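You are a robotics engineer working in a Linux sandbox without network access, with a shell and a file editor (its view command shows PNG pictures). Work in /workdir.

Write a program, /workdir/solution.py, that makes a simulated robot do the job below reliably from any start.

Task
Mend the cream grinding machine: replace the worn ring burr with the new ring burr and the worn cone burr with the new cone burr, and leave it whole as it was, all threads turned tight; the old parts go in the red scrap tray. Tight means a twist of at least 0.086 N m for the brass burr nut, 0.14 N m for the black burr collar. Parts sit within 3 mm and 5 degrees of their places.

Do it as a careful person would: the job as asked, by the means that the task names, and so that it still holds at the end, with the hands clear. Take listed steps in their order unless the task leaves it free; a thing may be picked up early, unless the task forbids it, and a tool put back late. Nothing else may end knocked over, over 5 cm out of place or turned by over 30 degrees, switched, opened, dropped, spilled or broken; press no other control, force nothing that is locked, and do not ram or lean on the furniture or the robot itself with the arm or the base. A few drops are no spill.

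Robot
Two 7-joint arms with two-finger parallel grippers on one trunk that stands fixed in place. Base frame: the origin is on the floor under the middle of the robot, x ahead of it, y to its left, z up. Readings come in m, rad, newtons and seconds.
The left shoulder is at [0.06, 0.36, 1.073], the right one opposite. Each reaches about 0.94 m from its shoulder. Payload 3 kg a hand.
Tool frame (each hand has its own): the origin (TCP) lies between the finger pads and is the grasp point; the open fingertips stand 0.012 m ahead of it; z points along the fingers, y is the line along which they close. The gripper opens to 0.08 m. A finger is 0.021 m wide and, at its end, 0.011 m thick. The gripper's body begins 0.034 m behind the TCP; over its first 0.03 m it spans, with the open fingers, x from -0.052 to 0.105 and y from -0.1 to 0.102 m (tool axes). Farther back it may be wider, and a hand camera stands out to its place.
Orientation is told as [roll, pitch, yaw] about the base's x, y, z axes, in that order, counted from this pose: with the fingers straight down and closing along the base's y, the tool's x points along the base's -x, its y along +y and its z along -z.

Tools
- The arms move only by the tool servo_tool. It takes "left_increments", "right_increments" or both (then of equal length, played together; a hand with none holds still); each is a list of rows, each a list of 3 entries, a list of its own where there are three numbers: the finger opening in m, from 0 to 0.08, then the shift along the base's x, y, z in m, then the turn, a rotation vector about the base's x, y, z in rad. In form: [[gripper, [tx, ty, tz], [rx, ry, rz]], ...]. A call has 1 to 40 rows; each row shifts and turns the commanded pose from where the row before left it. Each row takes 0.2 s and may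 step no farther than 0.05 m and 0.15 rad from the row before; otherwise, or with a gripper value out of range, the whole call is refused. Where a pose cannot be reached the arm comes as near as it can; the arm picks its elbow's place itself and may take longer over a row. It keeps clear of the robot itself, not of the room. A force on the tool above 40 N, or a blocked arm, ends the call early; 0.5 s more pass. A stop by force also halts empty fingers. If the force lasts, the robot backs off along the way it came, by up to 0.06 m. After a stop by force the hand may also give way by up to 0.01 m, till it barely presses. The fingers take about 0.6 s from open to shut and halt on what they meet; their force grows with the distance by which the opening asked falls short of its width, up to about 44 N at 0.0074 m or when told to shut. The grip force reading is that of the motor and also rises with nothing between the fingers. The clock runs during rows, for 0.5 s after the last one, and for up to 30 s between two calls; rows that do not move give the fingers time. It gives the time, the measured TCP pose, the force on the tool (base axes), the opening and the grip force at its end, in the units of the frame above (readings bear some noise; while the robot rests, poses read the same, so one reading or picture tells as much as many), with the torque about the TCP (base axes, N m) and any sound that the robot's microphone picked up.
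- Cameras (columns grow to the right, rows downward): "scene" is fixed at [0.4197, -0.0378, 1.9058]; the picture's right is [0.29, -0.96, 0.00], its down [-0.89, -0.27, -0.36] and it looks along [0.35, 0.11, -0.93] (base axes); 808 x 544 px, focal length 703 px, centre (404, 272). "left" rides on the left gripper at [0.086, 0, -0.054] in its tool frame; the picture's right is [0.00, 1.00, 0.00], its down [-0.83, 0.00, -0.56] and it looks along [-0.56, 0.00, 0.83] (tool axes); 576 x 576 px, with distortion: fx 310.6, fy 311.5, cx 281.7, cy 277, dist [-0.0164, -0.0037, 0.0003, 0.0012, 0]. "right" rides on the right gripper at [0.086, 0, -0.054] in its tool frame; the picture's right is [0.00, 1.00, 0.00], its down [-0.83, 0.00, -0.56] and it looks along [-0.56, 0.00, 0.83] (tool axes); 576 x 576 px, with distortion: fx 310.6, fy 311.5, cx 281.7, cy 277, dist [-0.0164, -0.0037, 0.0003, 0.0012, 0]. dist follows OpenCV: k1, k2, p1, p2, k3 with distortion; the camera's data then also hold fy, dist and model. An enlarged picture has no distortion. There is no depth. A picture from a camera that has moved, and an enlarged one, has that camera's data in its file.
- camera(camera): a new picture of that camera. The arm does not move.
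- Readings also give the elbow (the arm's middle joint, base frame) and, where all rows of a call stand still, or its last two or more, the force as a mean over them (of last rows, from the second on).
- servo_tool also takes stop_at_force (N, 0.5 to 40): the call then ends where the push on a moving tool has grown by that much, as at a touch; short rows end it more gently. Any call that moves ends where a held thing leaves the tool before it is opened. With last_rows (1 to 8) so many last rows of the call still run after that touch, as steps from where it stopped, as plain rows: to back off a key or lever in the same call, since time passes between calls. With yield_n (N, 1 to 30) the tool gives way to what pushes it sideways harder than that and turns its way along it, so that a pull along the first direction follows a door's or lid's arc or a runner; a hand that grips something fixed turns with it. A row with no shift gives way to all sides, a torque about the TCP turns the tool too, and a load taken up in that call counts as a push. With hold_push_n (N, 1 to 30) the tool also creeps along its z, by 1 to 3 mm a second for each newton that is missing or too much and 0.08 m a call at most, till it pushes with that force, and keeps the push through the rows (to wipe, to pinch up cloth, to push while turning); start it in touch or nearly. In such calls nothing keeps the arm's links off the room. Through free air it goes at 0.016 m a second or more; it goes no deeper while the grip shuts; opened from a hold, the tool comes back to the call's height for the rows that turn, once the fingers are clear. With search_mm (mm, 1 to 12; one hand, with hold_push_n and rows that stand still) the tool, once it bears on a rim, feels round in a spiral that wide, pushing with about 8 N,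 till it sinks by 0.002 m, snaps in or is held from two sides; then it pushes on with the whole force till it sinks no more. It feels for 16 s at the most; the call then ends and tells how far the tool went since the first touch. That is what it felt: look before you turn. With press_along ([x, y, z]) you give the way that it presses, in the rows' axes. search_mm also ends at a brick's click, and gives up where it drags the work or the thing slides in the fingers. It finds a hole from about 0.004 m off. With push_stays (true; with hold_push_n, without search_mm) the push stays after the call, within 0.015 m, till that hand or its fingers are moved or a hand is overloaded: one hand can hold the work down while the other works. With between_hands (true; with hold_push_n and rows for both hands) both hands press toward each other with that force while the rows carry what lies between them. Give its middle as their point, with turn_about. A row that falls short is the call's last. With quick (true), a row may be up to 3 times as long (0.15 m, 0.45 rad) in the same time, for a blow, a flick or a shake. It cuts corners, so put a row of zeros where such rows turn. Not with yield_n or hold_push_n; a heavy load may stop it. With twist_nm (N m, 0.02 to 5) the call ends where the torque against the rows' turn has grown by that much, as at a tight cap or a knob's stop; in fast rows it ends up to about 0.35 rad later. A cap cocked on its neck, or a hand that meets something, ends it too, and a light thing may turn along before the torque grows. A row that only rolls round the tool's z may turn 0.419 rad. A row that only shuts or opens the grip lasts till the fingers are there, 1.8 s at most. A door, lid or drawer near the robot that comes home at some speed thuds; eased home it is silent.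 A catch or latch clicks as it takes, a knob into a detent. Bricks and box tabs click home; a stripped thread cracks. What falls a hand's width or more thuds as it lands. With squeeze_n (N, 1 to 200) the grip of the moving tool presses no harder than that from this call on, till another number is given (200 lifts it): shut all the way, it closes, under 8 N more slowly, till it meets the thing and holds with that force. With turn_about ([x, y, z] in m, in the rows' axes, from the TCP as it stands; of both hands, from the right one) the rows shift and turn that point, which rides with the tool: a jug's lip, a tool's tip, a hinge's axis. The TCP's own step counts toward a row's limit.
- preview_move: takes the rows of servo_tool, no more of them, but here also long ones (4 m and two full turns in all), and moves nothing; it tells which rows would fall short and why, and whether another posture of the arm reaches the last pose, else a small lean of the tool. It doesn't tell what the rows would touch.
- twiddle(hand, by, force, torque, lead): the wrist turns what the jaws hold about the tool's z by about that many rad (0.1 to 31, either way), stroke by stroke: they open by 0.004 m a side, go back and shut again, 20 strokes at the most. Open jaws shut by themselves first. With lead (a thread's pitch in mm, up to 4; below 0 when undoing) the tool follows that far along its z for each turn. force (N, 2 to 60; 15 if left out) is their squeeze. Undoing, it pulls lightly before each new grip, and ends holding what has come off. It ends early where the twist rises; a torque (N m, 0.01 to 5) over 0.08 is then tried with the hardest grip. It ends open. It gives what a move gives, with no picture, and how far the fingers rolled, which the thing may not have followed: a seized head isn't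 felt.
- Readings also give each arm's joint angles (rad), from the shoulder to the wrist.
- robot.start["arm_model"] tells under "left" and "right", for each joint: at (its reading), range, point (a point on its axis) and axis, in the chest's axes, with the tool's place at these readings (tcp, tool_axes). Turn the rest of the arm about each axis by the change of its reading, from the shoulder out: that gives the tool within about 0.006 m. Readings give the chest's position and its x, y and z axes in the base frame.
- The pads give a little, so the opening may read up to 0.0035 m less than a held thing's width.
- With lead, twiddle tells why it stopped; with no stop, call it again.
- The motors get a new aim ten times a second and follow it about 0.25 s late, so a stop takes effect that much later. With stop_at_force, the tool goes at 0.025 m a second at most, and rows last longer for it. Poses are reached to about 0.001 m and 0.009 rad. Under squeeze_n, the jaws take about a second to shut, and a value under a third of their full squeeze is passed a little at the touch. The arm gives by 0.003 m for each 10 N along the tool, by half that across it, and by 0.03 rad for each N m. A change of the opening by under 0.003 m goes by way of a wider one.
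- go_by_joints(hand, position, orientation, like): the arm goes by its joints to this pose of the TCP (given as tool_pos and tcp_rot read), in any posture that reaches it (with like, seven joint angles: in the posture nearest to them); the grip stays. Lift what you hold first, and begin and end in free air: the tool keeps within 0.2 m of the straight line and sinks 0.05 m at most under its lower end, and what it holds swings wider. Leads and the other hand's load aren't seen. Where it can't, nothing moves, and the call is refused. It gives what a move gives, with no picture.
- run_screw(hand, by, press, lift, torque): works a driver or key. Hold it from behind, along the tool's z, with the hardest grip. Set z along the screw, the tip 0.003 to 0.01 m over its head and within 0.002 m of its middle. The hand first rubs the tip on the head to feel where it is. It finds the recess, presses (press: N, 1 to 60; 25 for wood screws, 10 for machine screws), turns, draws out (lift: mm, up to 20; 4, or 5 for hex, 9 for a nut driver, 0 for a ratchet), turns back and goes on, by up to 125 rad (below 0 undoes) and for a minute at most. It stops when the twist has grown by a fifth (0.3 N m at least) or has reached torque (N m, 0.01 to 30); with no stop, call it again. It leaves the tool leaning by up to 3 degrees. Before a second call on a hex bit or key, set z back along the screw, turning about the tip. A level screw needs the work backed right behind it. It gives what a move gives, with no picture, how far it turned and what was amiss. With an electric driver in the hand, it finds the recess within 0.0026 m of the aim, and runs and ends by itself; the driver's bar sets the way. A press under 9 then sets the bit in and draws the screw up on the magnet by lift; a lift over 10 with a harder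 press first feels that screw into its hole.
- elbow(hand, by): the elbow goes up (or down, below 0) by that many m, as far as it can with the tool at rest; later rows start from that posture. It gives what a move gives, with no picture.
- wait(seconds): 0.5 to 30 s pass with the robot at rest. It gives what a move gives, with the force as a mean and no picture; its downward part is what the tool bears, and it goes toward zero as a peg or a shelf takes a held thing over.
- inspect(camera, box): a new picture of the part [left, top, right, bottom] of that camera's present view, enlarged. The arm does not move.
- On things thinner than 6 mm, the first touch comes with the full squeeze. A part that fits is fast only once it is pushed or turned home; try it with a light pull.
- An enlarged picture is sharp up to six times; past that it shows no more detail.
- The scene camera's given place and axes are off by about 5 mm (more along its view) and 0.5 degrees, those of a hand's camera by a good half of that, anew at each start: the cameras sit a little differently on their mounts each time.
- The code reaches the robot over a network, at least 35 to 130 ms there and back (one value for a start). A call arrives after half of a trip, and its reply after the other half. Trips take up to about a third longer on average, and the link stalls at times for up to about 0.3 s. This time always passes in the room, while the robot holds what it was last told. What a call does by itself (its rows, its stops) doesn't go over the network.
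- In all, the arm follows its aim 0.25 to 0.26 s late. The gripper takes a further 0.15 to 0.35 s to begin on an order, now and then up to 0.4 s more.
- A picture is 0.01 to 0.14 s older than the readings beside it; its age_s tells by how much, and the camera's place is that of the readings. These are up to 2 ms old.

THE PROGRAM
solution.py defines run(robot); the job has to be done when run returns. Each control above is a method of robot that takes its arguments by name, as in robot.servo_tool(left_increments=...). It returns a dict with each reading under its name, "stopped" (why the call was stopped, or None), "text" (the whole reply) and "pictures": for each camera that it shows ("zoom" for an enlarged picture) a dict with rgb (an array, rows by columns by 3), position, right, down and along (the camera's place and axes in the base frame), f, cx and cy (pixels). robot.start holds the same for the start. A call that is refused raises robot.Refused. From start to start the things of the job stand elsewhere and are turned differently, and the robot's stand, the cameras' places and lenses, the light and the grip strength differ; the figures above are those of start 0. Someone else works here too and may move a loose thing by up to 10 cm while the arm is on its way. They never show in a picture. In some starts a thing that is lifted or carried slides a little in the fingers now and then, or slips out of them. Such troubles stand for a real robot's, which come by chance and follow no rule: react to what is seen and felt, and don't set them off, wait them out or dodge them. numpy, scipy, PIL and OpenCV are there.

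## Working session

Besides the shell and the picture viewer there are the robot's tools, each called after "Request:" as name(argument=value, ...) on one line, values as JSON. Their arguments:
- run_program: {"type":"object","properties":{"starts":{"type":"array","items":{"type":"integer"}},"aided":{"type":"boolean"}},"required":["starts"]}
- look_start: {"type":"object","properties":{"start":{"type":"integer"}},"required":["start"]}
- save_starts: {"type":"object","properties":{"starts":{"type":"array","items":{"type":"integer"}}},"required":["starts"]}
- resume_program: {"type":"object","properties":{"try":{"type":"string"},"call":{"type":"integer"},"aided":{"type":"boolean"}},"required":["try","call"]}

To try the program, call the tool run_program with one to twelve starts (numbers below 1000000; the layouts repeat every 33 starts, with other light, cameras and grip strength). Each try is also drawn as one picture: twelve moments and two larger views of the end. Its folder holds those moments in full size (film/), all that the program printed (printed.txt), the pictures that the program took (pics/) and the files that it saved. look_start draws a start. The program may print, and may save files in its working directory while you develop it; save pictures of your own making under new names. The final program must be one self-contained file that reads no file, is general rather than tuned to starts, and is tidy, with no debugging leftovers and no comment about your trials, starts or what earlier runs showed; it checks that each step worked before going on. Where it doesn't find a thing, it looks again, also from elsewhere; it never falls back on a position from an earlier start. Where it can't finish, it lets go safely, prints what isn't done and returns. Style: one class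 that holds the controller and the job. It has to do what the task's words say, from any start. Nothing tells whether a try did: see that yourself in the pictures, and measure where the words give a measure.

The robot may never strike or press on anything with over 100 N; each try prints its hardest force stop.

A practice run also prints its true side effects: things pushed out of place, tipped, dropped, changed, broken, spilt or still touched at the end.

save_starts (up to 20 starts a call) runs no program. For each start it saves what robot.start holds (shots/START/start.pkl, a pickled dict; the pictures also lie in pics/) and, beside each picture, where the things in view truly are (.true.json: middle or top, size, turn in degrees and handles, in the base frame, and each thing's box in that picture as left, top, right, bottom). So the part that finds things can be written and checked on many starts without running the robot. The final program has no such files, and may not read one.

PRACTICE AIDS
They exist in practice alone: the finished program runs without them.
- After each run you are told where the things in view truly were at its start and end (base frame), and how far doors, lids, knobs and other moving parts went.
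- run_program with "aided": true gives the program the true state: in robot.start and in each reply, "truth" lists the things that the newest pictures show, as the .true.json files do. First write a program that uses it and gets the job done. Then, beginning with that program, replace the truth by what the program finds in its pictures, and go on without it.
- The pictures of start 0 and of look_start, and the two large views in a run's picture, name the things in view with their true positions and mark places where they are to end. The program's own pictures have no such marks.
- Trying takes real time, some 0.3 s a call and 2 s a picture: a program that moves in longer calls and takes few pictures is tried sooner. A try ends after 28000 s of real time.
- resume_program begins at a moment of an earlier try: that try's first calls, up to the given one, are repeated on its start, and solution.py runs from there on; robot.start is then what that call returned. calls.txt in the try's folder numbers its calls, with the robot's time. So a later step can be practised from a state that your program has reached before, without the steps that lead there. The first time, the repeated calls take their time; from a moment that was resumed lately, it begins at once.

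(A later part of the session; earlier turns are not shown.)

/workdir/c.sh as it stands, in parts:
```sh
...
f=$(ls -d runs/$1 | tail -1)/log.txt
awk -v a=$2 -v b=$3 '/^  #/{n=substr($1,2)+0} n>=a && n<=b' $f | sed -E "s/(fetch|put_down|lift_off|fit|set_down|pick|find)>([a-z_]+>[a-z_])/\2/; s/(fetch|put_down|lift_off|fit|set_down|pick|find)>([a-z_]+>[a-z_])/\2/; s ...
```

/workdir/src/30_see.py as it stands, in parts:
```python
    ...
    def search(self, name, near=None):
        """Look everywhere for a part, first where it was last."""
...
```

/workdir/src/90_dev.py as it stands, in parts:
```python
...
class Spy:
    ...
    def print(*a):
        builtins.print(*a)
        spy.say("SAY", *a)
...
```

```bash
cd /workdir; grep -c "elbow {" runs/023*/log.txt | tr '\n' ' '; echo; grep -h "elbow {" runs/023*/log.txt | head -12 | cut -c1-260; grep -l leant runs/023*/log.txt; for f in runs/023*; do echo "$f: bring/pick/fit/search/set_down/drag" $(for k in bring pick fit search set_down drag lift_off; do grep -c "BEGIN $k" $f/log.txt; done) "reach" $(grep -c "out of reach" $f/log.txt) "maxcpu" $(grep -o "cpu[0-9.]*" $f/log.txt | sed s/cpu// | sort -n | tail -1) $(grep -o "stopped in row [0-9]* ([a-z]* hand): [a-z ]*" $f/log.txt | sed 's/.*): //' | sort | uniq -c | cut -c4-36| tr '\n' ';'); done
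```

```text
runs/023_start180/log.txt:11 runs/023_start219/log.txt:12 runs/023_start231/log.txt:1 runs/023_start232/log.txt:10 runs/023_start233/log.txt:5 runs/023_start237/log.txt:7 runs/023_start240/log.txt:4 runs/023_start243/log.txt:5 runs/023_start246/log.txt:9 runs/023_start250/log.txt:2 runs/023_start258/log.txt:11 runs/023_start263/log.txt:10 
  #29 53.8 elbow {'hand': 'right', 'by': 0.1} p[0.765, -0.0117, 1.0107] aim[ 0.7644 -0.0112  1.011 ] E[0.3493, -0.296, 1.2095] -> [0.3401, -0.2811, 1.2165] ['right hand out of reach, approached as far as the arm can: row 1']
  #39 71.5 elbow {'hand': 'left', 'by': 0.1} p[0.4313, 0.3587, 1.104] aim[0.4299 0.36   1.1033] E[-0.0345, 0.4634, 1.367] -> [-0.0419, 0.3685, 1.3827] ['left hand out of reach, approached as far as the arm can: row 1']
  #100 186.7 elbow {'hand': 'right', 'by': 0.1} p[0.7128, 0.0111, 0.9448] aim[0.7134 0.0103 0.9449] E[0.344, -0.2826, 1.2167] -> [0.3217, -0.255, 1.2329] ['right hand out of reach, approached as far as the arm can: row 1']
  #186 362.4 elbow {'hand': 'right', 'by': 0.1} p[0.714, 0.0105, 0.9297] aim[0.7136 0.0107 0.9287] E[0.3385, -0.2719, 1.2189] -> [0.3321, -0.2619, 1.2266] ['right hand out of reach, approached as far as the arm can: row 1']
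  #229 450.6 elbow {'hand': 'right', 'by': 0.1} p[0.6882, -0.0809, 0.8111] aim[ 0.6881 -0.0808  0.8115] E[0.3417, -0.336, 1.2352] -> [0.3356, -0.3082, 1.2431] ['right hand out of reach, approached as far as the arm can: row 1']
  #243 478.5 elbow {'hand': 'right', 'by': 0.1} p[0.459, -0.2583, 1.0601] aim[ 0.4592 -0.2587  1.0599] E[0.0207, -0.4452, 1.3859] -> [0.0148, -0.4133, 1.3932] ['right hand out of reach, approached as far as the arm can: row 1']
  #270 522.2 elbow {'hand': 'right', 'by': 0.1} p[0.4298, -0.3601, 1.1045] aim[ 0.4299 -0.36    1.1033] E[-0.04, -0.4292, 1.373] -> [-0.0409, -0.3879, 1.3829] ['right hand out of reach, approached as far as the arm can: row 1']
  #354 674.1 elbow {'hand': 'right', 'by': 0.1} p[0.7129, 0.01, 0.9633] aim[0.7128 0.0101 0.9632] E[0.3365, -0.2818, 1.2252] -> [0.3207, -0.2491, 1.2392] ['right hand out of reach, approached as far as the arm can: row 1']
  #391 734.4 elbow {'hand': 'right', 'by': 0.1} p[0.4352, -0.353, 1.0989] aim[ 0.4342 -0.352   1.0985] E[-0.0329, -0.4492, 1.3763] -> [-0.0347, -0.4174, 1.3777] ['right hand out of reach, approached as far as the arm can: row 1']
  #451 837.5 elbow {'hand': 'right', 'by': 0.1} p[0.7132, 0.01, 0.9473] aim[0.713  0.0102 0.9468] E[0.3353, -0.2734, 1.2258] -> [0.328, -0.268, 1.2337] ['right hand out of reach, approached as far as the arm can: row 1']
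  #492 898.4 elbow {'hand': 'right', 'by': 0.1} p[0.4307, -0.3589, 1.1029] aim[ 0.4299 -0.36    1.1033] E[-0.0422, -0.4183, 1.3758] -> [-0.0408, -0.3719, 1.3841] ['right hand out of reach, approached as far as the arm can: row 1']
  #12 18.0 elbow {'hand': 'left', 'by': 0.1} p[0.6649, 0.0415, 1.0016] aim[0.6643 0.0411 1.0008] E[0.2685, 0.3247, 1.3176] -> [0.2573, 0.2959, 1.3258] ['left hand out of reach, approached as far as the arm can: row 1']
runs/023_start180/log.txt
runs/023_start219/log.txt
runs/023_start232/log.txt
runs/023_start243/log.txt
runs/023_start246/log.txt
runs/023_start258/log.txt
runs/023_start180: bring/pick/fit/search/set_down/drag 10 6 6 4 6 0 5 reach 11 maxcpu 10.2 1 it sank and bears again; 2 the arm was blocked; 23 the force on the tool change; 10 the torque grew by the amoun;
runs/023_start219: bring/pick/fit/search/set_down/drag 10 6 6 5 5 1 6 reach 12 maxcpu 9.0 2 the arm was blocked; 1 the arm was blocked ; 21 the force on the tool change; 2 the held thing left the tool; 10 the torque grew by the amoun;
runs/023_start231: bring/pick/fit/search/set_down/drag 10 7 5 4 7 0 5 reach 1 maxcpu 1.9 2 it sank and bears again; 25 the force on the tool change; 10 the torque grew by the amoun;
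runs/023_start232: bring/pick/fit/search/set_down/drag 10 5 5 4 5 0 5 reach 10 maxcpu 10.0 1 the arm was blocked; 21 the force on the tool change; 10 the torque grew by the amoun;
runs/023_start233: bring/pick/fit/search/set_down/drag 10 8 6 4 8 0 5 reach 5 maxcpu 6.6 24 the force on the tool change; 8 the torque grew by the amoun;
runs/023_start237: bring/pick/fit/search/set_down/drag 10 10 5 7 8 0 5 reach 7 maxcpu 9.1 1 it sank and bears again; 25 the force on the tool change; 1 the held thing left the tool; 10 the torque grew by the amoun;
runs/023_start240: bring/pick/fit/search/set_down/drag 10 6 5 4 6 0 5 reach 4 maxcpu 2.0 23 the force on the tool change; 10 the torque grew by the amoun;
runs/023_start243: bring/pick/fit/search/set_down/drag 10 5 5 4 5 0 5 reach 5 maxcpu 9.8 3 the arm was blocked; 2 the arm was blocked ; 21 the force on the tool change; 10 the torque grew by the amoun;
runs/023_start246: bring/pick/fit/search/set_down/drag 10 6 6 4 6 0 5 reach 9 maxcpu 9.9 1 it sank and bears again; 2 the arm was blocked; 1 the arm was blocked ; 23 the force on the tool change; 10 the torque grew by the amoun;
runs/023_start250: bring/pick/fit/search/set_down/drag 10 8 5 5 7 0 5 reach 2 maxcpu 2.0 1 it sank and bears again; 24 the force on the tool change; 10 the torque grew by the amoun;
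runs/023_start258: bring/pick/fit/search/set_down/drag 10 6 6 4 6 0 5 reach 11 maxcpu 9.2 1 the arm was blocked ; 22 the force on the tool change; 10 the torque grew by the amoun;
runs/023_start263: bring/pick/fit/search/set_down/drag 10 8 5 4 8 0 5 reach 10 maxcpu 2.0 24 the force on the tool change; 10 the torque grew by the amoun;
```

```bash
cd /workdir && for r in 180 219 232 243 246 258; do echo == $r; grep -B1 -E "leant|was blocked" runs/023_start$r/log.txt | grep -E "^  #" | sed 's/; the commanded pose is now the measured one//; s/ F\[.*\] T[-0-9.]* / /' | cut -c1-300; done
```

```text
== 180
  #238 467.9 move>fetch>place_machine>look_at_machine>set_fingers l n1 p[0.4303, 0.3599, 1.1059] e[0.4, -0.1, 2.6] r[0.0, 0.005, 0.002] E[-0.04, 0.36, 1.38] w0.08 g0.0  
  #239 472.5 move>fetch>place_machine>look_at_machine>go>go r n19 p[0.4592, -0.2587, 1.0599] e[29.3, 101.3, -43.4] r[0.005, -0.075, 0.137] E[0.02, -0.45, 1.39] w0.0316 g0.1  the right forearm leant on something, up to 25 N | stopped in row 16 (right hand): the arm was blocked
  #357 681.5 move>fetch>place_machine>look_at_machine>set_fingers l n1 p[0.4295, 0.3588, 1.1038] e[-0.4, -1.2, 0.5] r[0.0, 0.005, -0.004] E[-0.04, 0.36, 1.38] w0.0799 g0.1  
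  #358 684.8 move>fetch>place_machine>look_at_machine>go>go r n14 p[0.4342, -0.352, 1.0985] e[4.3, 8.0, -4.8] r[0.004, -0.008, 0.014] E[-0.03, -0.45, 1.37] w0.0798 g0.0  the right forearm leant on something, up to 35 N | stopped in row 14 (right hand): the arm was blocked
  #359 688.0 move>fetch>place_machine>look_at_machine>go l n13 p[0.7118, 0.0094, 0.9484] e[-1.2, -1.0, 0.5] r[0.0, 0.004, -0.492] E[0.31, 0.26, 1.25] w0.0799 g0.1  the right forearm leant on something, up to 14 N
  #361 689.6 move>fetch>pick>approach>set_fingers l n1 p[0.7111, 0.01, 0.9484] e[-1.9, -0.4, 0.5] r[0.0, 0.004, -0.492] E[0.31, 0.25, 1.25] w0.0661 g0.1  the right forearm leant on something, up to 4 N
  #362 692.2 move>fetch>pick>approach>go l n9 p[0.6463, 0.1633, 0.8348] e[-0.5, -1.9, -0.4] r[0.0, 0.003, -0.609] E[0.29, 0.31, 1.3] w0.0661 g0.0  the right forearm leant on something, up to 13 N
  #369 701.6 move>fetch>pick>close_on>grip>set_fingers l n1 p[0.6468, 0.1655, 0.7759] e[0.1, -1.5, 0.8] r[0.0, 0.002, -0.614] E[0.32, 0.31, 1.27] w0.0449 g28.8 {'squeeze_n': 30} 
  #370 703.0 move>fetch>pick l n4 p[0.6462, 0.1663, 0.8061] e[-0.5, -0.7, 1.0] r[0.0, 0.004, -0.614] E[0.3, 0.31, 1.28] w0.0449 g29.6  the right forearm leant on something, up to 5 N
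  #371 706.1 move>fit>go l n11 p[0.7131, 0.0087, 0.9528] e[-0.6, -1.3, 1.7] r[-0.001, 0.009, -0.496] E[0.31, 0.25, 1.25] w0.0449 g29.4  the right forearm leant on something, up to 6 N
  #389 730.0 move>fetch>place_machine>look_at_machine>set_fingers r n1 p[0.435, -0.353, 1.0989] e[0.8, -1.0, 0.4] r[0.004, -0.008, 0.014] E[-0.03, -0.45, 1.38] w0.0798 g0.0  
  #390 733.3 move>fetch>place_machine>look_at_machine>go>go l n13 p[0.4294, 0.3606, 1.1026] e[-0.5, 0.6, -0.7] r[0.0, 0.0, -0.004] E[-0.04, 0.36, 1.38] w0.0801 g0.2  the right forearm leant on something, up to 10 N
== 219
  #230 423.5 move>fetch>place_machine>look_at_machine>set_fingers l n1 p[0.4294, 0.3595, 1.1033] e[-0.7, -0.5, 0.3] r[0.002, 0.0, -0.002] E[-0.04, 0.4, 1.38] w0.0799 g0.1  
  #231 427.3 move>fetch>place_machine>look_at_machine>go>go r n13 p[0.4467, -0.3542, 1.0908] e[16.6, 5.8, -12.2] r[0.0, -0.005, -0.068] E[-0.02, -0.44, 1.38] w0.0314 g0.1  the right forearm leant on something, up to 74 N | stopped in row 12 (right hand): the arm was blocked (forearm on something out
  #341 628.7 move>fetch>place_machine>look_at_machine>set_fingers l n1 p[0.4283, 0.3594, 1.1023] e[-1.8, -0.6, -0.7] r[0.005, 0.004, -0.007] E[-0.04, 0.39, 1.38] w0.08 g0.0   cpu9.0
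  #342 631.6 move>fetch>place_machine>look_at_machine>go>go r n14 p[0.4758, -0.2976, 1.0752] e[45.7, 62.4, -27.8] r[0.004, -0.005, 0.091] E[0.03, -0.45, 1.39] w0.08 g0.1  the right forearm leant on something, up to 46 N | stopped in row 12 (right hand): the arm was blocked
  #343 634.8 move>fetch>place_machine>look_at_machine>go l n13 p[0.7103, 0.0099, 0.9466] e[-2.7, 0.2, -1.1] r[0.007, 0.005, -0.501] E[0.3, 0.24, 1.25] w0.08 g0.0  the right forearm leant on something, up to 20 N
  #345 636.3 move>fetch>drag>approach>set_fingers l n1 p[0.7104, 0.0104, 0.9468] e[-2.6, 0.7, -0.9] r[0.007, 0.005, -0.501] E[0.3, 0.24, 1.25] w0.0501 g0.1  the right forearm leant on something, up to 8 N
  #346 638.1 elbow {'hand': 'right', 'by': 0.1} p[0.4758, -0.2981, 1.0759] aim[ 0.4758 -0.2976  1.0752] E[0.0358, -0.4499, 1.3837] -> [0.0281, -0.4259, 1.3905] ['right hand out of reach, approached as far as the arm can: row 1', 'the right forearm leant on something, up to 7 N']
  #347 639.4 move>fetch>drag>approach>go>go r n4 p[0.4339, -0.3543, 1.1007] e[3.8, 5.7, -2.3] r[0.004, -0.005, 0.009] E[-0.03, -0.45, 1.37] w0.08 g0.0  the right forearm leant on something, up to 22 N | stopped in row 4 (right hand): the arm was blocked
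  #348 645.2 move>fetch>drag>approach>go l n25 p[0.8159, 0.0307, 0.8348] e[-2.7, 0.1, -0.9] r[0.476, 0.009, -3.135] E[0.38, 0.3, 1.1] w0.0501 g0.1  the right forearm leant on something, up to 24 N
  #350 646.8 move>fetch>drag>set_fingers l n1 p[0.816, 0.031, 0.835] e[-2.6, 0.4, -0.7] r[0.476, 0.009, -3.133] E[0.38, 0.3, 1.1] w0.0199 g0.1  the right forearm leant on something, up to 13 N
  #351 648.0 move>fetch>drag>feel_down>home_in l n3 p[0.8162, 0.0303, 0.835] e[-2.6, 0.3, -0.7] r[0.476, 0.009, -3.133] E[0.38, 0.3, 1.1] w0.0199 g0.1  the right forearm leant on something, up to 12 N
  #352 648.9 move>fetch>drag>feel_down>home_in>trim l n2 p[0.8176, 0.0296, 0.8354] e[-3.3, -0.1, -0.8] r[0.464, 0.0, -3.133] E[0.38, 0.3, 1.09] w0.0199 g0.1  the right forearm leant on something, up to 13 N
  #353 649.9 move>fetch>drag>feel_down>home_in>trim l n2 p[0.8186, 0.0306, 0.8356] e[-3.1, 0.6, -0.8] r[0.464, 0.002, -3.133] E[0.38, 0.3, 1.09] w0.0199 g0.1  the right forearm leant on something, up to 11 N
  #354 652.4 move>fetch>drag>feel_down>feel l n9 p[0.819, 0.0313, 0.7939] e[-2.7, 1.3, -1.3] r[0.464, 0.0, -3.133] E[0.38, 0.29, 1.06] w0.0199 g0.0 {'stop_at_force': 4.0} the right forearm leant on something, up to 11 N
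  #355 653.4 move>fetch>drag>feel_down>trim l n2 p[0.8186, 0.0298, 0.794] e[-2.9, 0.9, -1.6] r[0.465, 0.002, -3.124] E[0.38, 0.29, 1.06] w0.0199 g0.2  the right forearm leant on something, up to 11 N
  #356 655.0 move>fetch>drag>feel_down>feel l n4 p[0.8188, 0.0292, 0.7754] e[-2.7, 0.3, -2.1] r[0.475, 0.0, -3.126] E[0.38, 0.27, 1.04] w0.0199 g0.1 {'stop_at_force': 4.0} the right forearm leant on something, up to 11 N
  #357 656.2 move>fetch>drag>set_fingers l n1 p[0.8193, 0.0294, 0.7773] e[-2.2, 0.5, -0.2] r[0.471, 0.0, -3.124] E[0.37, 0.27, 1.04] w0.0167 g8.4 {'squeeze_n': 10} the right forearm leant on something, up to 10 N
  #358 662.7 move>fetch>drag l n30 p[0.8164, 0.1639, 0.7778] e[-3.0, 0.7, 0.3] r[0.47, -0.002, -3.126] E[0.38, 0.39, 1.1] w0.0166 g8.0 {'stop_at_force': 8.0} the right forearm leant on something, up to 12 N
  #359 663.9 move>fetch>drag>set_fingers l n1 p[0.8162, 0.1636, 0.7763] e[-3.2, 0.4, -1.2] r[0.47, -0.002, -3.126] E[0.39, 0.39, 1.1] w0.0242 g0.0  the right forearm leant on something, up to 9 N
  #360 665.8 move>fetch>drag>back_up l n7 p[0.8162, 0.1637, 0.8363] e[-3.2, 0.5, -1.2] r[0.47, -0.002, -3.126] E[0.38, 0.39, 1.14] w0.0242 g0.0  the right forearm leant on something, up to 10 N
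  #362 667.9 move>fetch>place_machine>look_at_machine>set_fingers l n1 p[0.8162, 0.1641, 0.8361] e[-3.2, 0.9, -1.4] r[0.471, -0.001, -3.126] E[0.38, 0.39, 1.14] w0.0802 g0.0  the right forearm leant on something, up to 8 N
  #363 669.3 elbow {'hand': 'left', 'by': 0.1} p[0.8166, 0.1639, 0.8368] aim[0.8194 0.1632 0.8375] E[0.3788, 0.3916, 1.1435] -> [0.3724, 0.3368, 1.1666] ['left hand out of reach, approached as far as the arm can: row 1', 'the right forearm leant on something, up to 11 N']
  #364 674.9 move>fetch>place_machine>look_at_machine>go l n25 p[0.7095, 0.0109, 0.9461] e[-3.2, 1.1, -1.6] r[0.004, 0.003, -0.501] E[0.28, 0.19, 1.25] w0.0802 g0.1  the right forearm leant on something, up to 12 N
  #366 676.8 move>fetch>pick>approach>set_fingers l n1 p[0.7091, 0.0109, 0.9462] e[-3.6, 1.1, -1.5] r[0.007, 0.007, -0.501] E[0.28, 0.19, 1.25] w0.0682 g0.0  the right forearm leant on something, up to 9 N
  #367 680.1 move>fetch>pick>approach>go l n11 p[0.8146, 0.144, 0.8337] e[-2.4, 1.5, -1.6] r[0.009, 0.005, 0.398] E[0.35, 0.23, 1.13] w0.0651 g0.0  the right forearm leant on something, up to 16 N
  #369 681.6 move>fetch>pick>close_on>feel_down>home_in l n3 p[0.8139, 0.1429, 0.8345] e[-2.6, 0.4, -0.8] r[0.009, 0.005, 0.398] E[0.36, 0.23, 1.13] w0.0651 g0.1  the right forearm leant on something, up to 9 N
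  #370 682.6 move>fetch>pick>close_on>feel_down>home_in>trim l n2 p[0.8161, 0.1431, 0.8341] e[-2.5, 1.0, -1.8] r[0.0, 0.005, 0.398] E[0.35, 0.23, 1.13] w0.0651 g0.1  the right forearm leant on something, up to 9 N
  #371 683.5 move>fetch>pick>close_on>feel_down>home_in>trim l n2 p[0.816, 0.143, 0.8354] e[-2.9, 1.3, -1.2] r[-0.002, -0.002, 0.406] E[0.35, 0.23, 1.13] w0.0651 g0.1  the right forearm leant on something, up to 7 N
  #372 685.9 move>fetch>pick>close_on>feel_down>feel l n9 p[0.8158, 0.1423, 0.7933] e[-3.1, 0.6, -1.5] r[-0.002, -0.002, 0.406] E[0.36, 0.23, 1.11] w0.0651 g0.0 {'stop_at_force': 4.0} the right forearm leant on something, up to 8 N
  #373 687.2 move>fetch>pick>close_on>feel_down>feel l n4 p[0.8163, 0.1422, 0.7753] e[-2.6, 0.5, -1.2] r[-0.002, -0.004, 0.406] E[0.36, 0.24, 1.09] w0.0651 g0.0 {'stop_at_force': 4.0} the right forearm leant on something, up to 7 N
  #374 688.9 move>fetch>pick>close_on>grip>set_fingers l n1 p[0.8164, 0.1424, 0.7752] e[-2.5, 0.7, -1.3] r[-0.002, -0.002, 0.406] E[0.36, 0.24, 1.09] w0.0456 g29.3 {'squeeze_n': 30} the right forearm leant on something, up to 7 N
  #375 690.2 move>fetch>pick l n4 p[0.8166, 0.1427, 0.8052] e[-2.3, 1.0, -1.3] r[-0.002, -0.002, 0.406] E[0.36, 0.23, 1.12] w0.0456 g28.8  the right forearm leant on something, up to 7 N
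  #376 693.5 move>fit>go l n12 p[0.7087, 0.0104, 0.9504] e[-3.8, 0.6, -0.5] r[0.004, 0.003, -0.496] E[0.28, 0.18, 1.25] w0.0456 g28.6  the right forearm leant on something, up to 9 N
  #377 694.5 move>fit>go l n2 p[0.709, 0.0109, 0.95] e[-3.5, 1.1, -0.9] r[0.002, 0.005, -0.494] E[0.27, 0.19, 1.25] w0.0456 g28.7  the right forearm leant on something, up to 8 N
  #379 695.5 move>fit>roll l n1 p[0.709, 0.0109, 0.95] e[-3.5, 1.1, -0.9] r[0.002, 0.005, -0.494] E[0.27, 0.19, 1.25] w0.0456 g28.8  the right forearm leant on something, up to 5 N
  #380 696.8 move>fit>home_in l n4 p[0.7092, 0.0105, 0.9327] e[-3.3, 0.7, -1.5] r[0.002, 0.005, -0.494] E[0.28, 0.19, 1.24] w0.0456 g29.1  the right forearm leant on something, up to 7 N
  #381 697.8 move>fit>home_in>trim l n2 p[0.7123, 0.0099, 0.9342] e[-2.9, 0.7, -1.1] r[0.002, 0.005, -0.494] E[0.28, 0.18, 1.24] w0.0456 g29.1  the right forearm leant on something, up to 7 N
  #382 702.8 move>fit>feel l n24 p[0.7127, 0.0098, 0.8875] e[-2.5, 0.6, 8.3] r[0.002, 0.005, -0.494] E[0.29, 0.18, 1.23] w0.0456 g28.9 {'stop_at_force': 5.0} the right forearm leant on something, up to 9 N | stopped in row 22 (left hand): the force on the tool changed by as much as was asked; the co
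  #383 704.0 move>fit>release>set_fingers l n1 p[0.7127, 0.01, 0.8875] e[-2.5, 0.8, 0.0] r[0.007, -0.002, -0.494] E[0.28, 0.18, 1.22] w0.0574 g0.1  the right forearm leant on something, up to 5 N
  #384 705.9 move>fit>back_up l n7 p[0.7123, 0.0099, 0.9478] e[-2.9, 0.7, 0.3] r[0.007, -0.002, -0.494] E[0.28, 0.19, 1.25] w0.0574 g0.0  the right forearm leant on something, up to 5 N
  #385 707.1 move>fit>find_on_machine>look_at_machine>set_fingers l n1 p[0.7123, 0.01, 0.9478] e[-2.9, 0.8, 0.3] r[0.007, -0.002, -0.494] E[0.28, 0.19, 1.25] w0.0803 g0.0  
  #386 708.2 move>fit>find_on_machine>look_at_machine>go l n3 p[0.7098, 0.0105, 0.9432] e[-2.7, 0.7, 0.5] r[0.007, -0.002, -0.494] E[0.28, 0.19, 1.25] w0.0803 g0.0  the right forearm leant on something, up to 5 N
  #388 709.2 move>fetch>place_machine>look_at_machine>set_fingers l n1 p[0.7098, 0.0106, 0.9431] e[-2.7, 0.8, 0.4] r[0.007, -0.002, -0.494] E[0.28, 0.19, 1.25] w0.0803 g0.0  the right forearm leant on something, up to 5 N
  #389 710.2 move>fetch>place_machine>look_at_machine>go l n2 p[0.7098, 0.0105, 0.9431] e[-2.7, 0.7, 0.4] r[0.007, -0.002, -0.494] E[0.28, 0.19, 1.25] w0.0803 g0.1  the right forearm leant on something, up to 5 N
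  #391 711.1 move>fetch>pick>approach>set_fingers l n1 p[0.7098, 0.0106, 0.9431] e[-2.7, 0.8, 0.4] r[0.007, -0.002, -0.494] E[0.28, 0.19, 1.25] w0.0803 g0.1  the right forearm leant on something, up to 5 N
  #392 713.4 move>fetch>pick>approach>go l n8 p[0.6217, 0.1789, 0.8355] e[-2.6, 1.2, 0.1] r[0.005, 0.004, -0.367] E[0.25, 0.23, 1.3] w0.0803 g0.0  the right forearm leant on something, up to 12 N
  #396 717.6 move>fetch>pick>close_on>feel_down>feel l n6 p[0.6238, 0.1779, 0.8068] e[-2.3, 1.4, 0.1] r[0.005, 0.004, -0.358] E[0.26, 0.22, 1.29] w0.0803 g0.1 {'stop_at_force': 4.0} 
  #397 719.6 move>fetch>pick>close_on>feel_down>feel l n7 p[0.6233, 0.1772, 0.7754] e[-2.8, 0.7, 0.4] r[0.005, 0.004, -0.358] E[0.27, 0.21, 1.27] w0.0803 g0.0 {'stop_at_force': 4.0} the right forearm leant on something, up to 5 N
  #401 726.9 move>fit>go l n12 p[0.7109, 0.0096, 0.9553] e[-1.7, -0.1, -0.0] r[0.007, 0.002, -0.496] E[0.28, 0.19, 1.25] w0.0591 g29.5  the right forearm leant on something, up to 6 N
  #404 730.6 move>fit>roll l n9 p[0.7101, 0.0105, 0.9559] e[-2.5, 0.8, 0.6] r[0.009, 0.007, 1.4] E[0.26, 0.16, 1.23] w0.0591 g29.4  the right forearm leant on something, up to 10 N
  #411 741.3 move>fit>screw_down l n2 p[0.713, 0.01, 0.8921] e[-2.2, 1.0, 1.0] r[-0.002, 0.002, 1.408] E[0.27, 0.15, 1.21] w0.0591 g28.7  
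  #412 745.6 move>fit>screw_down>roll l n19 p[0.713, 0.0098, 0.8909] e[-2.2, 0.8, 1.5] r[-0.002, 0.001, 2.327] E[0.33, 0.25, 1.23] w0.0591 g29.6 {'twist_nm': 0.10200000000000001} the right forearm leant on something, up to 12 N
  #415 749.4 move>fit>screw_down>regrip>release>set_fingers l n1 p[0.7124, 0.01, 0.8891] e[-2.8, 1.0, -0.3] r[-0.002, 0.002, 2.337] E[0.33, 0.25, 1.23] w0.0711 g0.1  
  #416 752.9 move>fit>screw_down>regrip>roll l n15 p[0.7126, 0.009, 0.8891] e[-2.6, 0.0, -0.3] r[0.002, 0.0, 1.405] E[0.27, 0.15, 1.21] w0.0711 g0.1  the right forearm leant on something, up to 6 N
  #418 755.5 move>fit>screw_down>regrip>grip>set_fingers l n1 p[0.7129, 0.01, 0.8893] e[-2.3, 0.5, -0.1] r[0.002, 0.0, 1.401] E[0.28, 0.16, 1.21] w0.0591 g28.7 {'squeeze_n': 30} 
  #419 759.9 move>fit>screw_down>roll l n19 p[0.7127, 0.01, 0.8879] e[-2.5, 0.5, 0.2] r[0.002, 0.0, 2.33] E[0.33, 0.25, 1.23] w0.0591 g28.9 {'twist_nm': 0.10200000000000001} the right forearm leant on something, up to 11 N
  #422 766.5 move>fit>screw_down>regrip>grip>set_fingers l n1 p[0.7129, 0.0105, 0.8878] e[-2.3, 1.0, 0.1] r[-0.002, 0.004, 1.405] E[0.27, 0.15, 1.21] w0.059 g29.0 {'squeeze_n': 30} 
  #423 768.5 move>fit>screw_down>roll l n19 p[0.7136, 0.0097, 0.8874] e[-1.6, 0.2, 1.4] r[-0.002, 0.004, -0.221] E[0.29, 0.18, 1.23] w0.059 g28.6 {'twist_nm': 0.10200000000000001} the right forearm leant on something, up to 10 N | stopped in row 7 (left hand): the torque grew by the amount asked
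  #449 804.1 move>fetch>place_machine>look_at_machine>set_fingers r n1 p[0.4339, -0.3543, 1.1006] e[0.0, 0.0, -0.1] r[0.004, -0.005, 0.01] E[-0.03, -0.45, 1.38] w0.08 g0.1  
  #450 807.3 move>fetch>place_machine>look_at_machine>go>go l n13 p[0.4278, 0.3612, 1.1032] e[-2.3, 1.2, 0.2] r[-0.004, 0.002, 0.004] E[-0.03, 0.47, 1.37] w0.0798 g0.0  the right forearm leant on something, up to 5 N
== 232
  #429 PIC 60 right right place_machine>look_round>picture
  #430 766.3 look_round>go>go r n10 p[0.4361, -0.3556, 1.101] e[6.1, 4.3, -2.1] r[0.0, 0.003, 0.011] E[-0.03, -0.44, 1.38] w0.0802 g0.0  the right forearm leant on something, up to 30 N | stopped in row 10 (right hand): the arm was blocked
== 243
  #37 PIC 18 right right survey>look_round>picture
  #38 60.3 look_round>go>go r n11 p[0.485, -0.3039, 1.0919] e[55.1, 56.3, -10.9] r[0.005, 0.061, 0.003] E[0.04, -0.4, 1.39] w0.0798 g0.1  the right forearm leant on something, up to 65 N | stopped in row 9 (right hand): the arm was blocked
  #39 62.6 survey>look_round>go l n9 p[0.6804, 0.2282, 1.0586] e[-1.8, -0.9, 0.4] r[-0.002, 0.304, -0.005] E[0.28, 0.33, 1.32] w0.0801 g0.1  the right forearm leant on something, up to 32 N | stopped in row 9 (right hand): the arm was blocked
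  #41 66.2 look_over>go>go r n4 p[0.4829, -0.3059, 1.0886] e[53.0, 54.3, -14.2] r[0.004, 0.065, 0.009] E[0.04, -0.39, 1.4] w0.0798 g0.0  the right forearm leant on something, up to 28 N | stopped in row 2 (right hand): the arm was blocked (forearm on something outside) cpu2.0
  #45 75.5 look_over>go>go r n4 p[0.4541, -0.3336, 1.0936] e[24.2, 26.6, -9.2] r[0.0, 0.035, 0.005] E[-0.01, -0.39, 1.39] w0.0798 g0.1  the right forearm leant on something, up to 67 N | hardest press of base, trunk or arm so far: 67 N | stopped in row 3 (right hand): the arm was blocked (forearm on
  #444 PIC 61 right right place_machine>look_round>picture
  #445 769.2 look_round>go>go r n11 p[0.452, -0.3373, 1.0972] e[22.1, 22.9, -5.6] r[0.004, 0.024, 0.004] E[-0.01, -0.39, 1.39] w0.08 g0.0  the right forearm leant on something, up to 75 N | hardest press of base, trunk or arm so far: 67 N | stopped in row 10 (right hand): the arm was blocked
== 246
  #240 457.0 move>fetch>place_machine>look_at_machine>set_fingers l n1 p[0.4316, 0.3607, 1.1017] e[1.7, 0.6, -1.4] r[0.004, 0.0, -0.002] E[-0.04, 0.4, 1.38] w0.0799 g0.1  
  #241 461.5 move>fetch>place_machine>look_at_machine>go>go r n19 p[0.4674, -0.2377, 1.051] e[37.5, 122.2, -52.1] r[0.005, -0.092, 0.167] E[0.04, -0.45, 1.38] w0.0308 g0.1  the right forearm leant on something, up to 37 N | stopped in row 16 (right hand): the arm was blocked (forearm on something ou
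  #245 467.7 elbow {'hand': 'right', 'by': 0.1} p[0.4672, -0.2374, 1.0512] aim[ 0.4674 -0.2377  1.051 ] E[0.0405, -0.4473, 1.3847] -> [0.0332, -0.4254, 1.3915] ['right hand out of reach, approached as far as the arm can: row 1']
  #246 469.1 move>fetch>pick>approach>go>go r n6 p[0.446, -0.3086, 1.0801] e[16.1, 51.3, -23.0] r[0.007, -0.045, 0.071] E[-0.01, -0.45, 1.38] w0.0308 g0.1  the right forearm leant on something, up to 24 N | stopped in row 4 (right hand): the arm was blocked
  #247 471.5 move>fetch>pick>approach>go l n9 p[0.615, 0.2733, 0.836] e[2.2, 2.1, -2.4] r[0.009, -0.007, -0.215] E[0.26, 0.32, 1.33] w0.0501 g0.0  the right forearm leant on something, up to 19 N
  #249 473.0 move>fetch>pick>close_on>feel_down>home_in l n3 p[0.6147, 0.2732, 0.8358] e[1.1, 1.0, -2.6] r[0.007, -0.005, -0.215] E[0.26, 0.32, 1.33] w0.0402 g0.1  the right forearm leant on something, up to 14 N
  #250 474.0 move>fetch>pick>close_on>feel_down>home_in>trim l n2 p[0.6139, 0.2723, 0.8377] e[1.2, 0.9, -2.8] r[-0.006, -0.002, -0.206] E[0.26, 0.32, 1.33] w0.0402 g0.0  the right forearm leant on something, up to 14 N
  #251 476.4 move>fetch>pick>close_on>feel_down>feel l n9 p[0.613, 0.2726, 0.7944] e[0.3, 1.2, -2.6] r[-0.006, -0.002, -0.206] E[0.28, 0.31, 1.31] w0.0402 g0.0 {'stop_at_force': 4.0} the right forearm leant on something, up to 11 N
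  #252 477.8 move>fetch>pick>close_on>feel_down>feel l n4 p[0.6123, 0.2721, 0.7783] e[-0.4, 0.7, -2.5] r[-0.006, -0.002, -0.206] E[0.29, 0.32, 1.3] w0.0402 g0.0 {'stop_at_force': 4.0} the right forearm leant on something, up to 12 N
  #253 478.7 move>fetch>pick>close_on>feel_down>trim l n2 p[0.6134, 0.2717, 0.7784] e[-0.3, 0.2, -2.3] r[0.003, 0.002, -0.206] E[0.29, 0.31, 1.3] w0.0402 g0.0  the right forearm leant on something, up to 11 N
  #254 480.0 move>fetch>pick>close_on>grip>set_fingers l n1 p[0.6133, 0.2722, 0.7782] e[-0.4, 0.7, -2.5] r[0.003, 0.002, -0.206] E[0.29, 0.31, 1.3] w0.0194 g27.0 {'squeeze_n': 30} the right forearm leant on something, up to 13 N
  #255 481.4 move>fetch>pick l n4 p[0.6131, 0.2717, 0.8084] e[-0.6, 0.2, -2.3] r[0.002, 0.002, -0.206] E[0.28, 0.32, 1.31] w0.0194 g26.9  the right forearm leant on something, up to 13 N
  #256 482.5 elbow {'hand': 'right', 'by': 0.1} p[0.4458, -0.3088, 1.0801] aim[ 0.446  -0.3086  1.0801] E[-0.0108, -0.451, 1.3784] -> [-0.0171, -0.4244, 1.382] ['right hand out of reach, approached as far as the arm can: row 1', 'the right forearm leant on something, up to 10 N']
  #366 684.1 move>fetch>place_machine>look_at_machine>set_fingers l n1 p[0.4296, 0.3616, 1.1025] e[-0.3, 1.5, -0.6] r[0.001, -0.002, -0.002] E[-0.04, 0.39, 1.38] w0.08 g0.1  
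  #367 687.3 move>fetch>place_machine>look_at_machine>go>go r n14 p[0.4357, -0.3543, 1.0971] e[5.8, 5.6, -6.0] r[0.005, -0.007, 0.014] E[-0.03, -0.45, 1.37] w0.0798 g0.0  the right forearm leant on something, up to 47 N | stopped in row 14 (right hand): the arm was blocked
  #368 690.5 move>fetch>place_machine>look_at_machine>go l n13 p[0.715, 0.0089, 0.9475] e[2.4, -0.5, -0.7] r[0.0, -0.002, -0.494] E[0.31, 0.24, 1.25] w0.08 g0.1  the right forearm leant on something, up to 10 N
  #370 691.9 move>fetch>pick>approach>set_fingers l n1 p[0.715, 0.0091, 0.9472] e[2.4, -0.3, -1.0] r[0.0, -0.002, -0.494] E[0.31, 0.24, 1.25] w0.0659 g0.0  
  #371 694.2 move>fetch>pick>approach>go l n8 p[0.6485, 0.1654, 0.8346] e[1.5, 1.4, -0.7] r[0.003, -0.004, -0.859] E[0.29, 0.31, 1.3] w0.0659 g0.1  the right forearm leant on something, up to 4 N
== 258
  #468 PIC 64 right right place_machine>look_round>picture
  #469 829.2 look_round>go>go r n10 p[0.4562, -0.3363, 1.095] e[26.2, 23.7, -8.1] r[-0.007, 0.03, 0.012] E[0.0, -0.44, 1.39] w0.0799 g0.1  the right forearm leant on something, up to 65 N | hardest press of base, trunk or arm so far: 41 N | stopped in row 9 (right hand): the arm was blocked (forearm
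```

```bash
cd /workdir && cat > elb.py <<'E'
import glob,re,sys,numpy as np
for f in sorted(glob.glob(f'runs/{sys.argv[1]}*/log.txt')):
    t=open(f).read()
    m=re.search(r'-> survey \[\] None \[ *(\S+) +(\S+)',t)
    rows=re.findall(r'#(\d+) \S+ (\S+) r n\d+ p\[(.*?)\] .*? r\[(.*?)\] .*? E\[(.*?)\]',t)
    if not rows or not m: continue
    E=np.array([[float(x) for x in r[4].split(',')] for r in rows]); y=E[:,1]+(E[:,0]<float(sys.argv[2]) if len(sys.argv)>2 else 0); k=y.argmin()
    print(f[5:-8], 'my',m.group(2)[:5],E[k],'rel %.2f'%(E[k,1]-float(m.group(2))),rows[k][0],rows[k][1][-28:],rows[k][2],'|',rows[k][3], 'LEANT' if 'leant' in t else '')
E
python3 elb.py 023 0.1
```

```text
023_start180 my 0.010 [ 0.33 -0.34  1.26] rel -0.35 221 k>close_on>feel_down>home_in 0.6871, -0.0809, 0.8412 | 0.002, -0.497, 1.674 LEANT
023_start219 my 0.009 [ 0.32 -0.33  1.27] rel -0.34 34 survey>calibrate>go 0.7194, -0.1039, 1.0584 | 0.001, -0.3, 2.314 LEANT
023_start231 my 0.059 [ 0.38 -0.34  1.12] rel -0.40 140 move>put_down>set_down>go 0.8545, -0.2212, 0.8252 | 0.004, -0.152, 1.192 
023_start232 my 0.01 [ 0.29 -0.38  1.31] rel -0.39 353 move>fetch>pick 0.6251, -0.2896, 0.8059 | 0.002, 0.003, 0.654 LEANT
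023_start233 my 0.059 [ 0.33 -0.35  1.25] rel -0.41 514 viewpoints>look_over>go 0.7758, -0.1997, 0.9464 | -0.003, 0.0, 0.225 
023_start237 my -0.03 [ 0.37 -0.36  1.18] rel -0.32 108 move>put_down>set_down>go 0.857, -0.3233, 0.9517 | -0.005, -0.15, 1.302 
023_start240 my -0.04 [ 0.34 -0.35  1.25] rel -0.31 33 survey>calibrate>go 0.7569, -0.1572, 1.0543 | 0.004, -0.297, 2.225 
023_start243 my 0.059 [ 0.21 -0.34  1.36] rel -0.40 99 move>put_down>set_down>go 0.6262, -0.2395, 0.956 | 0.001, 0.0, 0.749 LEANT
023_start246 my 0.009 [ 0.2  -0.34  1.36] rel -0.35 64 move>put_down>set_down>go 0.6371, -0.242, 0.9859 | 0.002, -0.002, 0.244 LEANT
023_start250 my 0.059 [ 0.38 -0.34  1.12] rel -0.40 135 move>put_down>set_down>go 0.8559, -0.2208, 0.8264 | 0.003, -0.152, 1.19 
023_start258 my 0.009 [ 0.23 -0.33  1.35] rel -0.34 31 survey>calibrate>go 0.6523, -0.0865, 1.0551 | -0.003, -0.304, 1.717 LEANT
023_start263 my -0.04 [ 0.38 -0.36  1.12] rel -0.32 119 ve>put_down>set_down>back_up 0.8552, -0.32, 0.8436 | -0.003, -0.005, 1.552 
```

```bash
cd /workdir && ls && wc -l src/*.py && cat build.sh && grep -n "rest" src/*.py | head -60
```

```text
bf.py
build.sh
c.sh
cal.out
cal.pkl
col.pkl
col.py
col2.py
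dbg1.py
e1.py
e10.py
e2.py
e3.py
e4.py
e5.py
e6.py
e7.py
e8.py
e9.py
ed.py
elb.py
idx.py
jumps.py
lg.sh
mont.py
my.py
o1
o2
off.py
old
pics
plan.out
plantest.py
pr.sh
prof.py
prof2.py
pv.py
rtest.py
runs
shots
solution.py
src
start0
t1.py
t10.py
t11.py
t12.py
t13.py
t14.py
t15.py
t16.py
t2.py
t20.py
t21.py
t22.py
t23.py
t3.py
t4.py
t5.py
t6.py
t7.py
t8.py
t9.py
v
v.png
vis.py
x21.py
x22.py
xlib.py
  192 src/00_head.py
  341 src/05_pictures.py
  107 src/10_motion.py
  361 src/20_plan.py
  319 src/30_see.py
  355 src/40_job.py
  111 src/90_dev.py
 1786 total
#!/bin/sh
cd /workdir && cat src/00_head.py src/05_pictures.py src/10_motion.py src/20_plan.py src/30_see.py src/40_job.py src/90_dev.py > solution.py && python3 -c "import solution"
src/00_head.py:143:    """Signed distance from each point to the nearest obstacle."""
src/00_head.py:145:    nearest = np.full(np.shape(z), np.inf)
src/00_head.py:150:        nearest = np.minimum(nearest, beyond(flat - rounding, z - top))
src/00_head.py:151:    return nearest
src/00_head.py:178:def resting(name, spot, axis):
src/00_head.py:179:    """The foot and axis with which a part comes to rest when it is let go over a spot like this."""
src/05_pictures.py:124:def nearest_edges(view, marks, reach, blur):
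src/05_pictures.py:149:        edges, normals, plain = nearest_edges(view, marks, reach, 1.2 if reach < 7 else 2.5)
src/05_pictures.py:160:    plain = nearest_edges(view, marks, reaches[-1], 1.2)[2]
src/05_pictures.py:211:    for heights, tilt, favour in ((np.r_[1, -1, np.zeros(34)], 0.04, 0.1),  # at rest on a level
src/05_pictures.py:324:        self.rest = {h: np.r_[self.shoulder[h] + (0.37, 0, 0.03), 0, 0, 0] for h in HANDS}
src/10_motion.py:100:        """The mean force on the resting tool."""
src/20_plan.py:35:        """Points on the fingers and on the rest of the hand, for each pose."""
src/20_plan.py:300:                    foot, axis = resting(name, spots[k], tool_axes(poses[j]) @ held_axis)
src/20_plan.py:337:        if np.linalg.norm(self.aim[other][:3] - self.rest[other][:3]) > 0.02 \
src/20_plan.py:338:                and goal is not self.rest[hand]:
src/20_plan.py:339:            self.go(other, self.rest[other])
src/30_see.py:22:        """An enlarged picture of a ball round a point, or of what lies nearest to it."""
src/30_see.py:199:        level = resting(name, np.r_[foot[:2], self.ground(foot)], axis)
src/40_job.py:42:        """Run the gripped part, which rests on its thread, down and tighten it."""
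src/40_job.py:194:        self.loose[name] = resting(name, spot, tool_axes(self.aim[hand]) @ self.in_hand[hand][1])
src/40_job.py:342:        if not self.go(hand, self.rest[hand]):
src/40_job.py:344:            self.go(hand, self.rest[hand])
```

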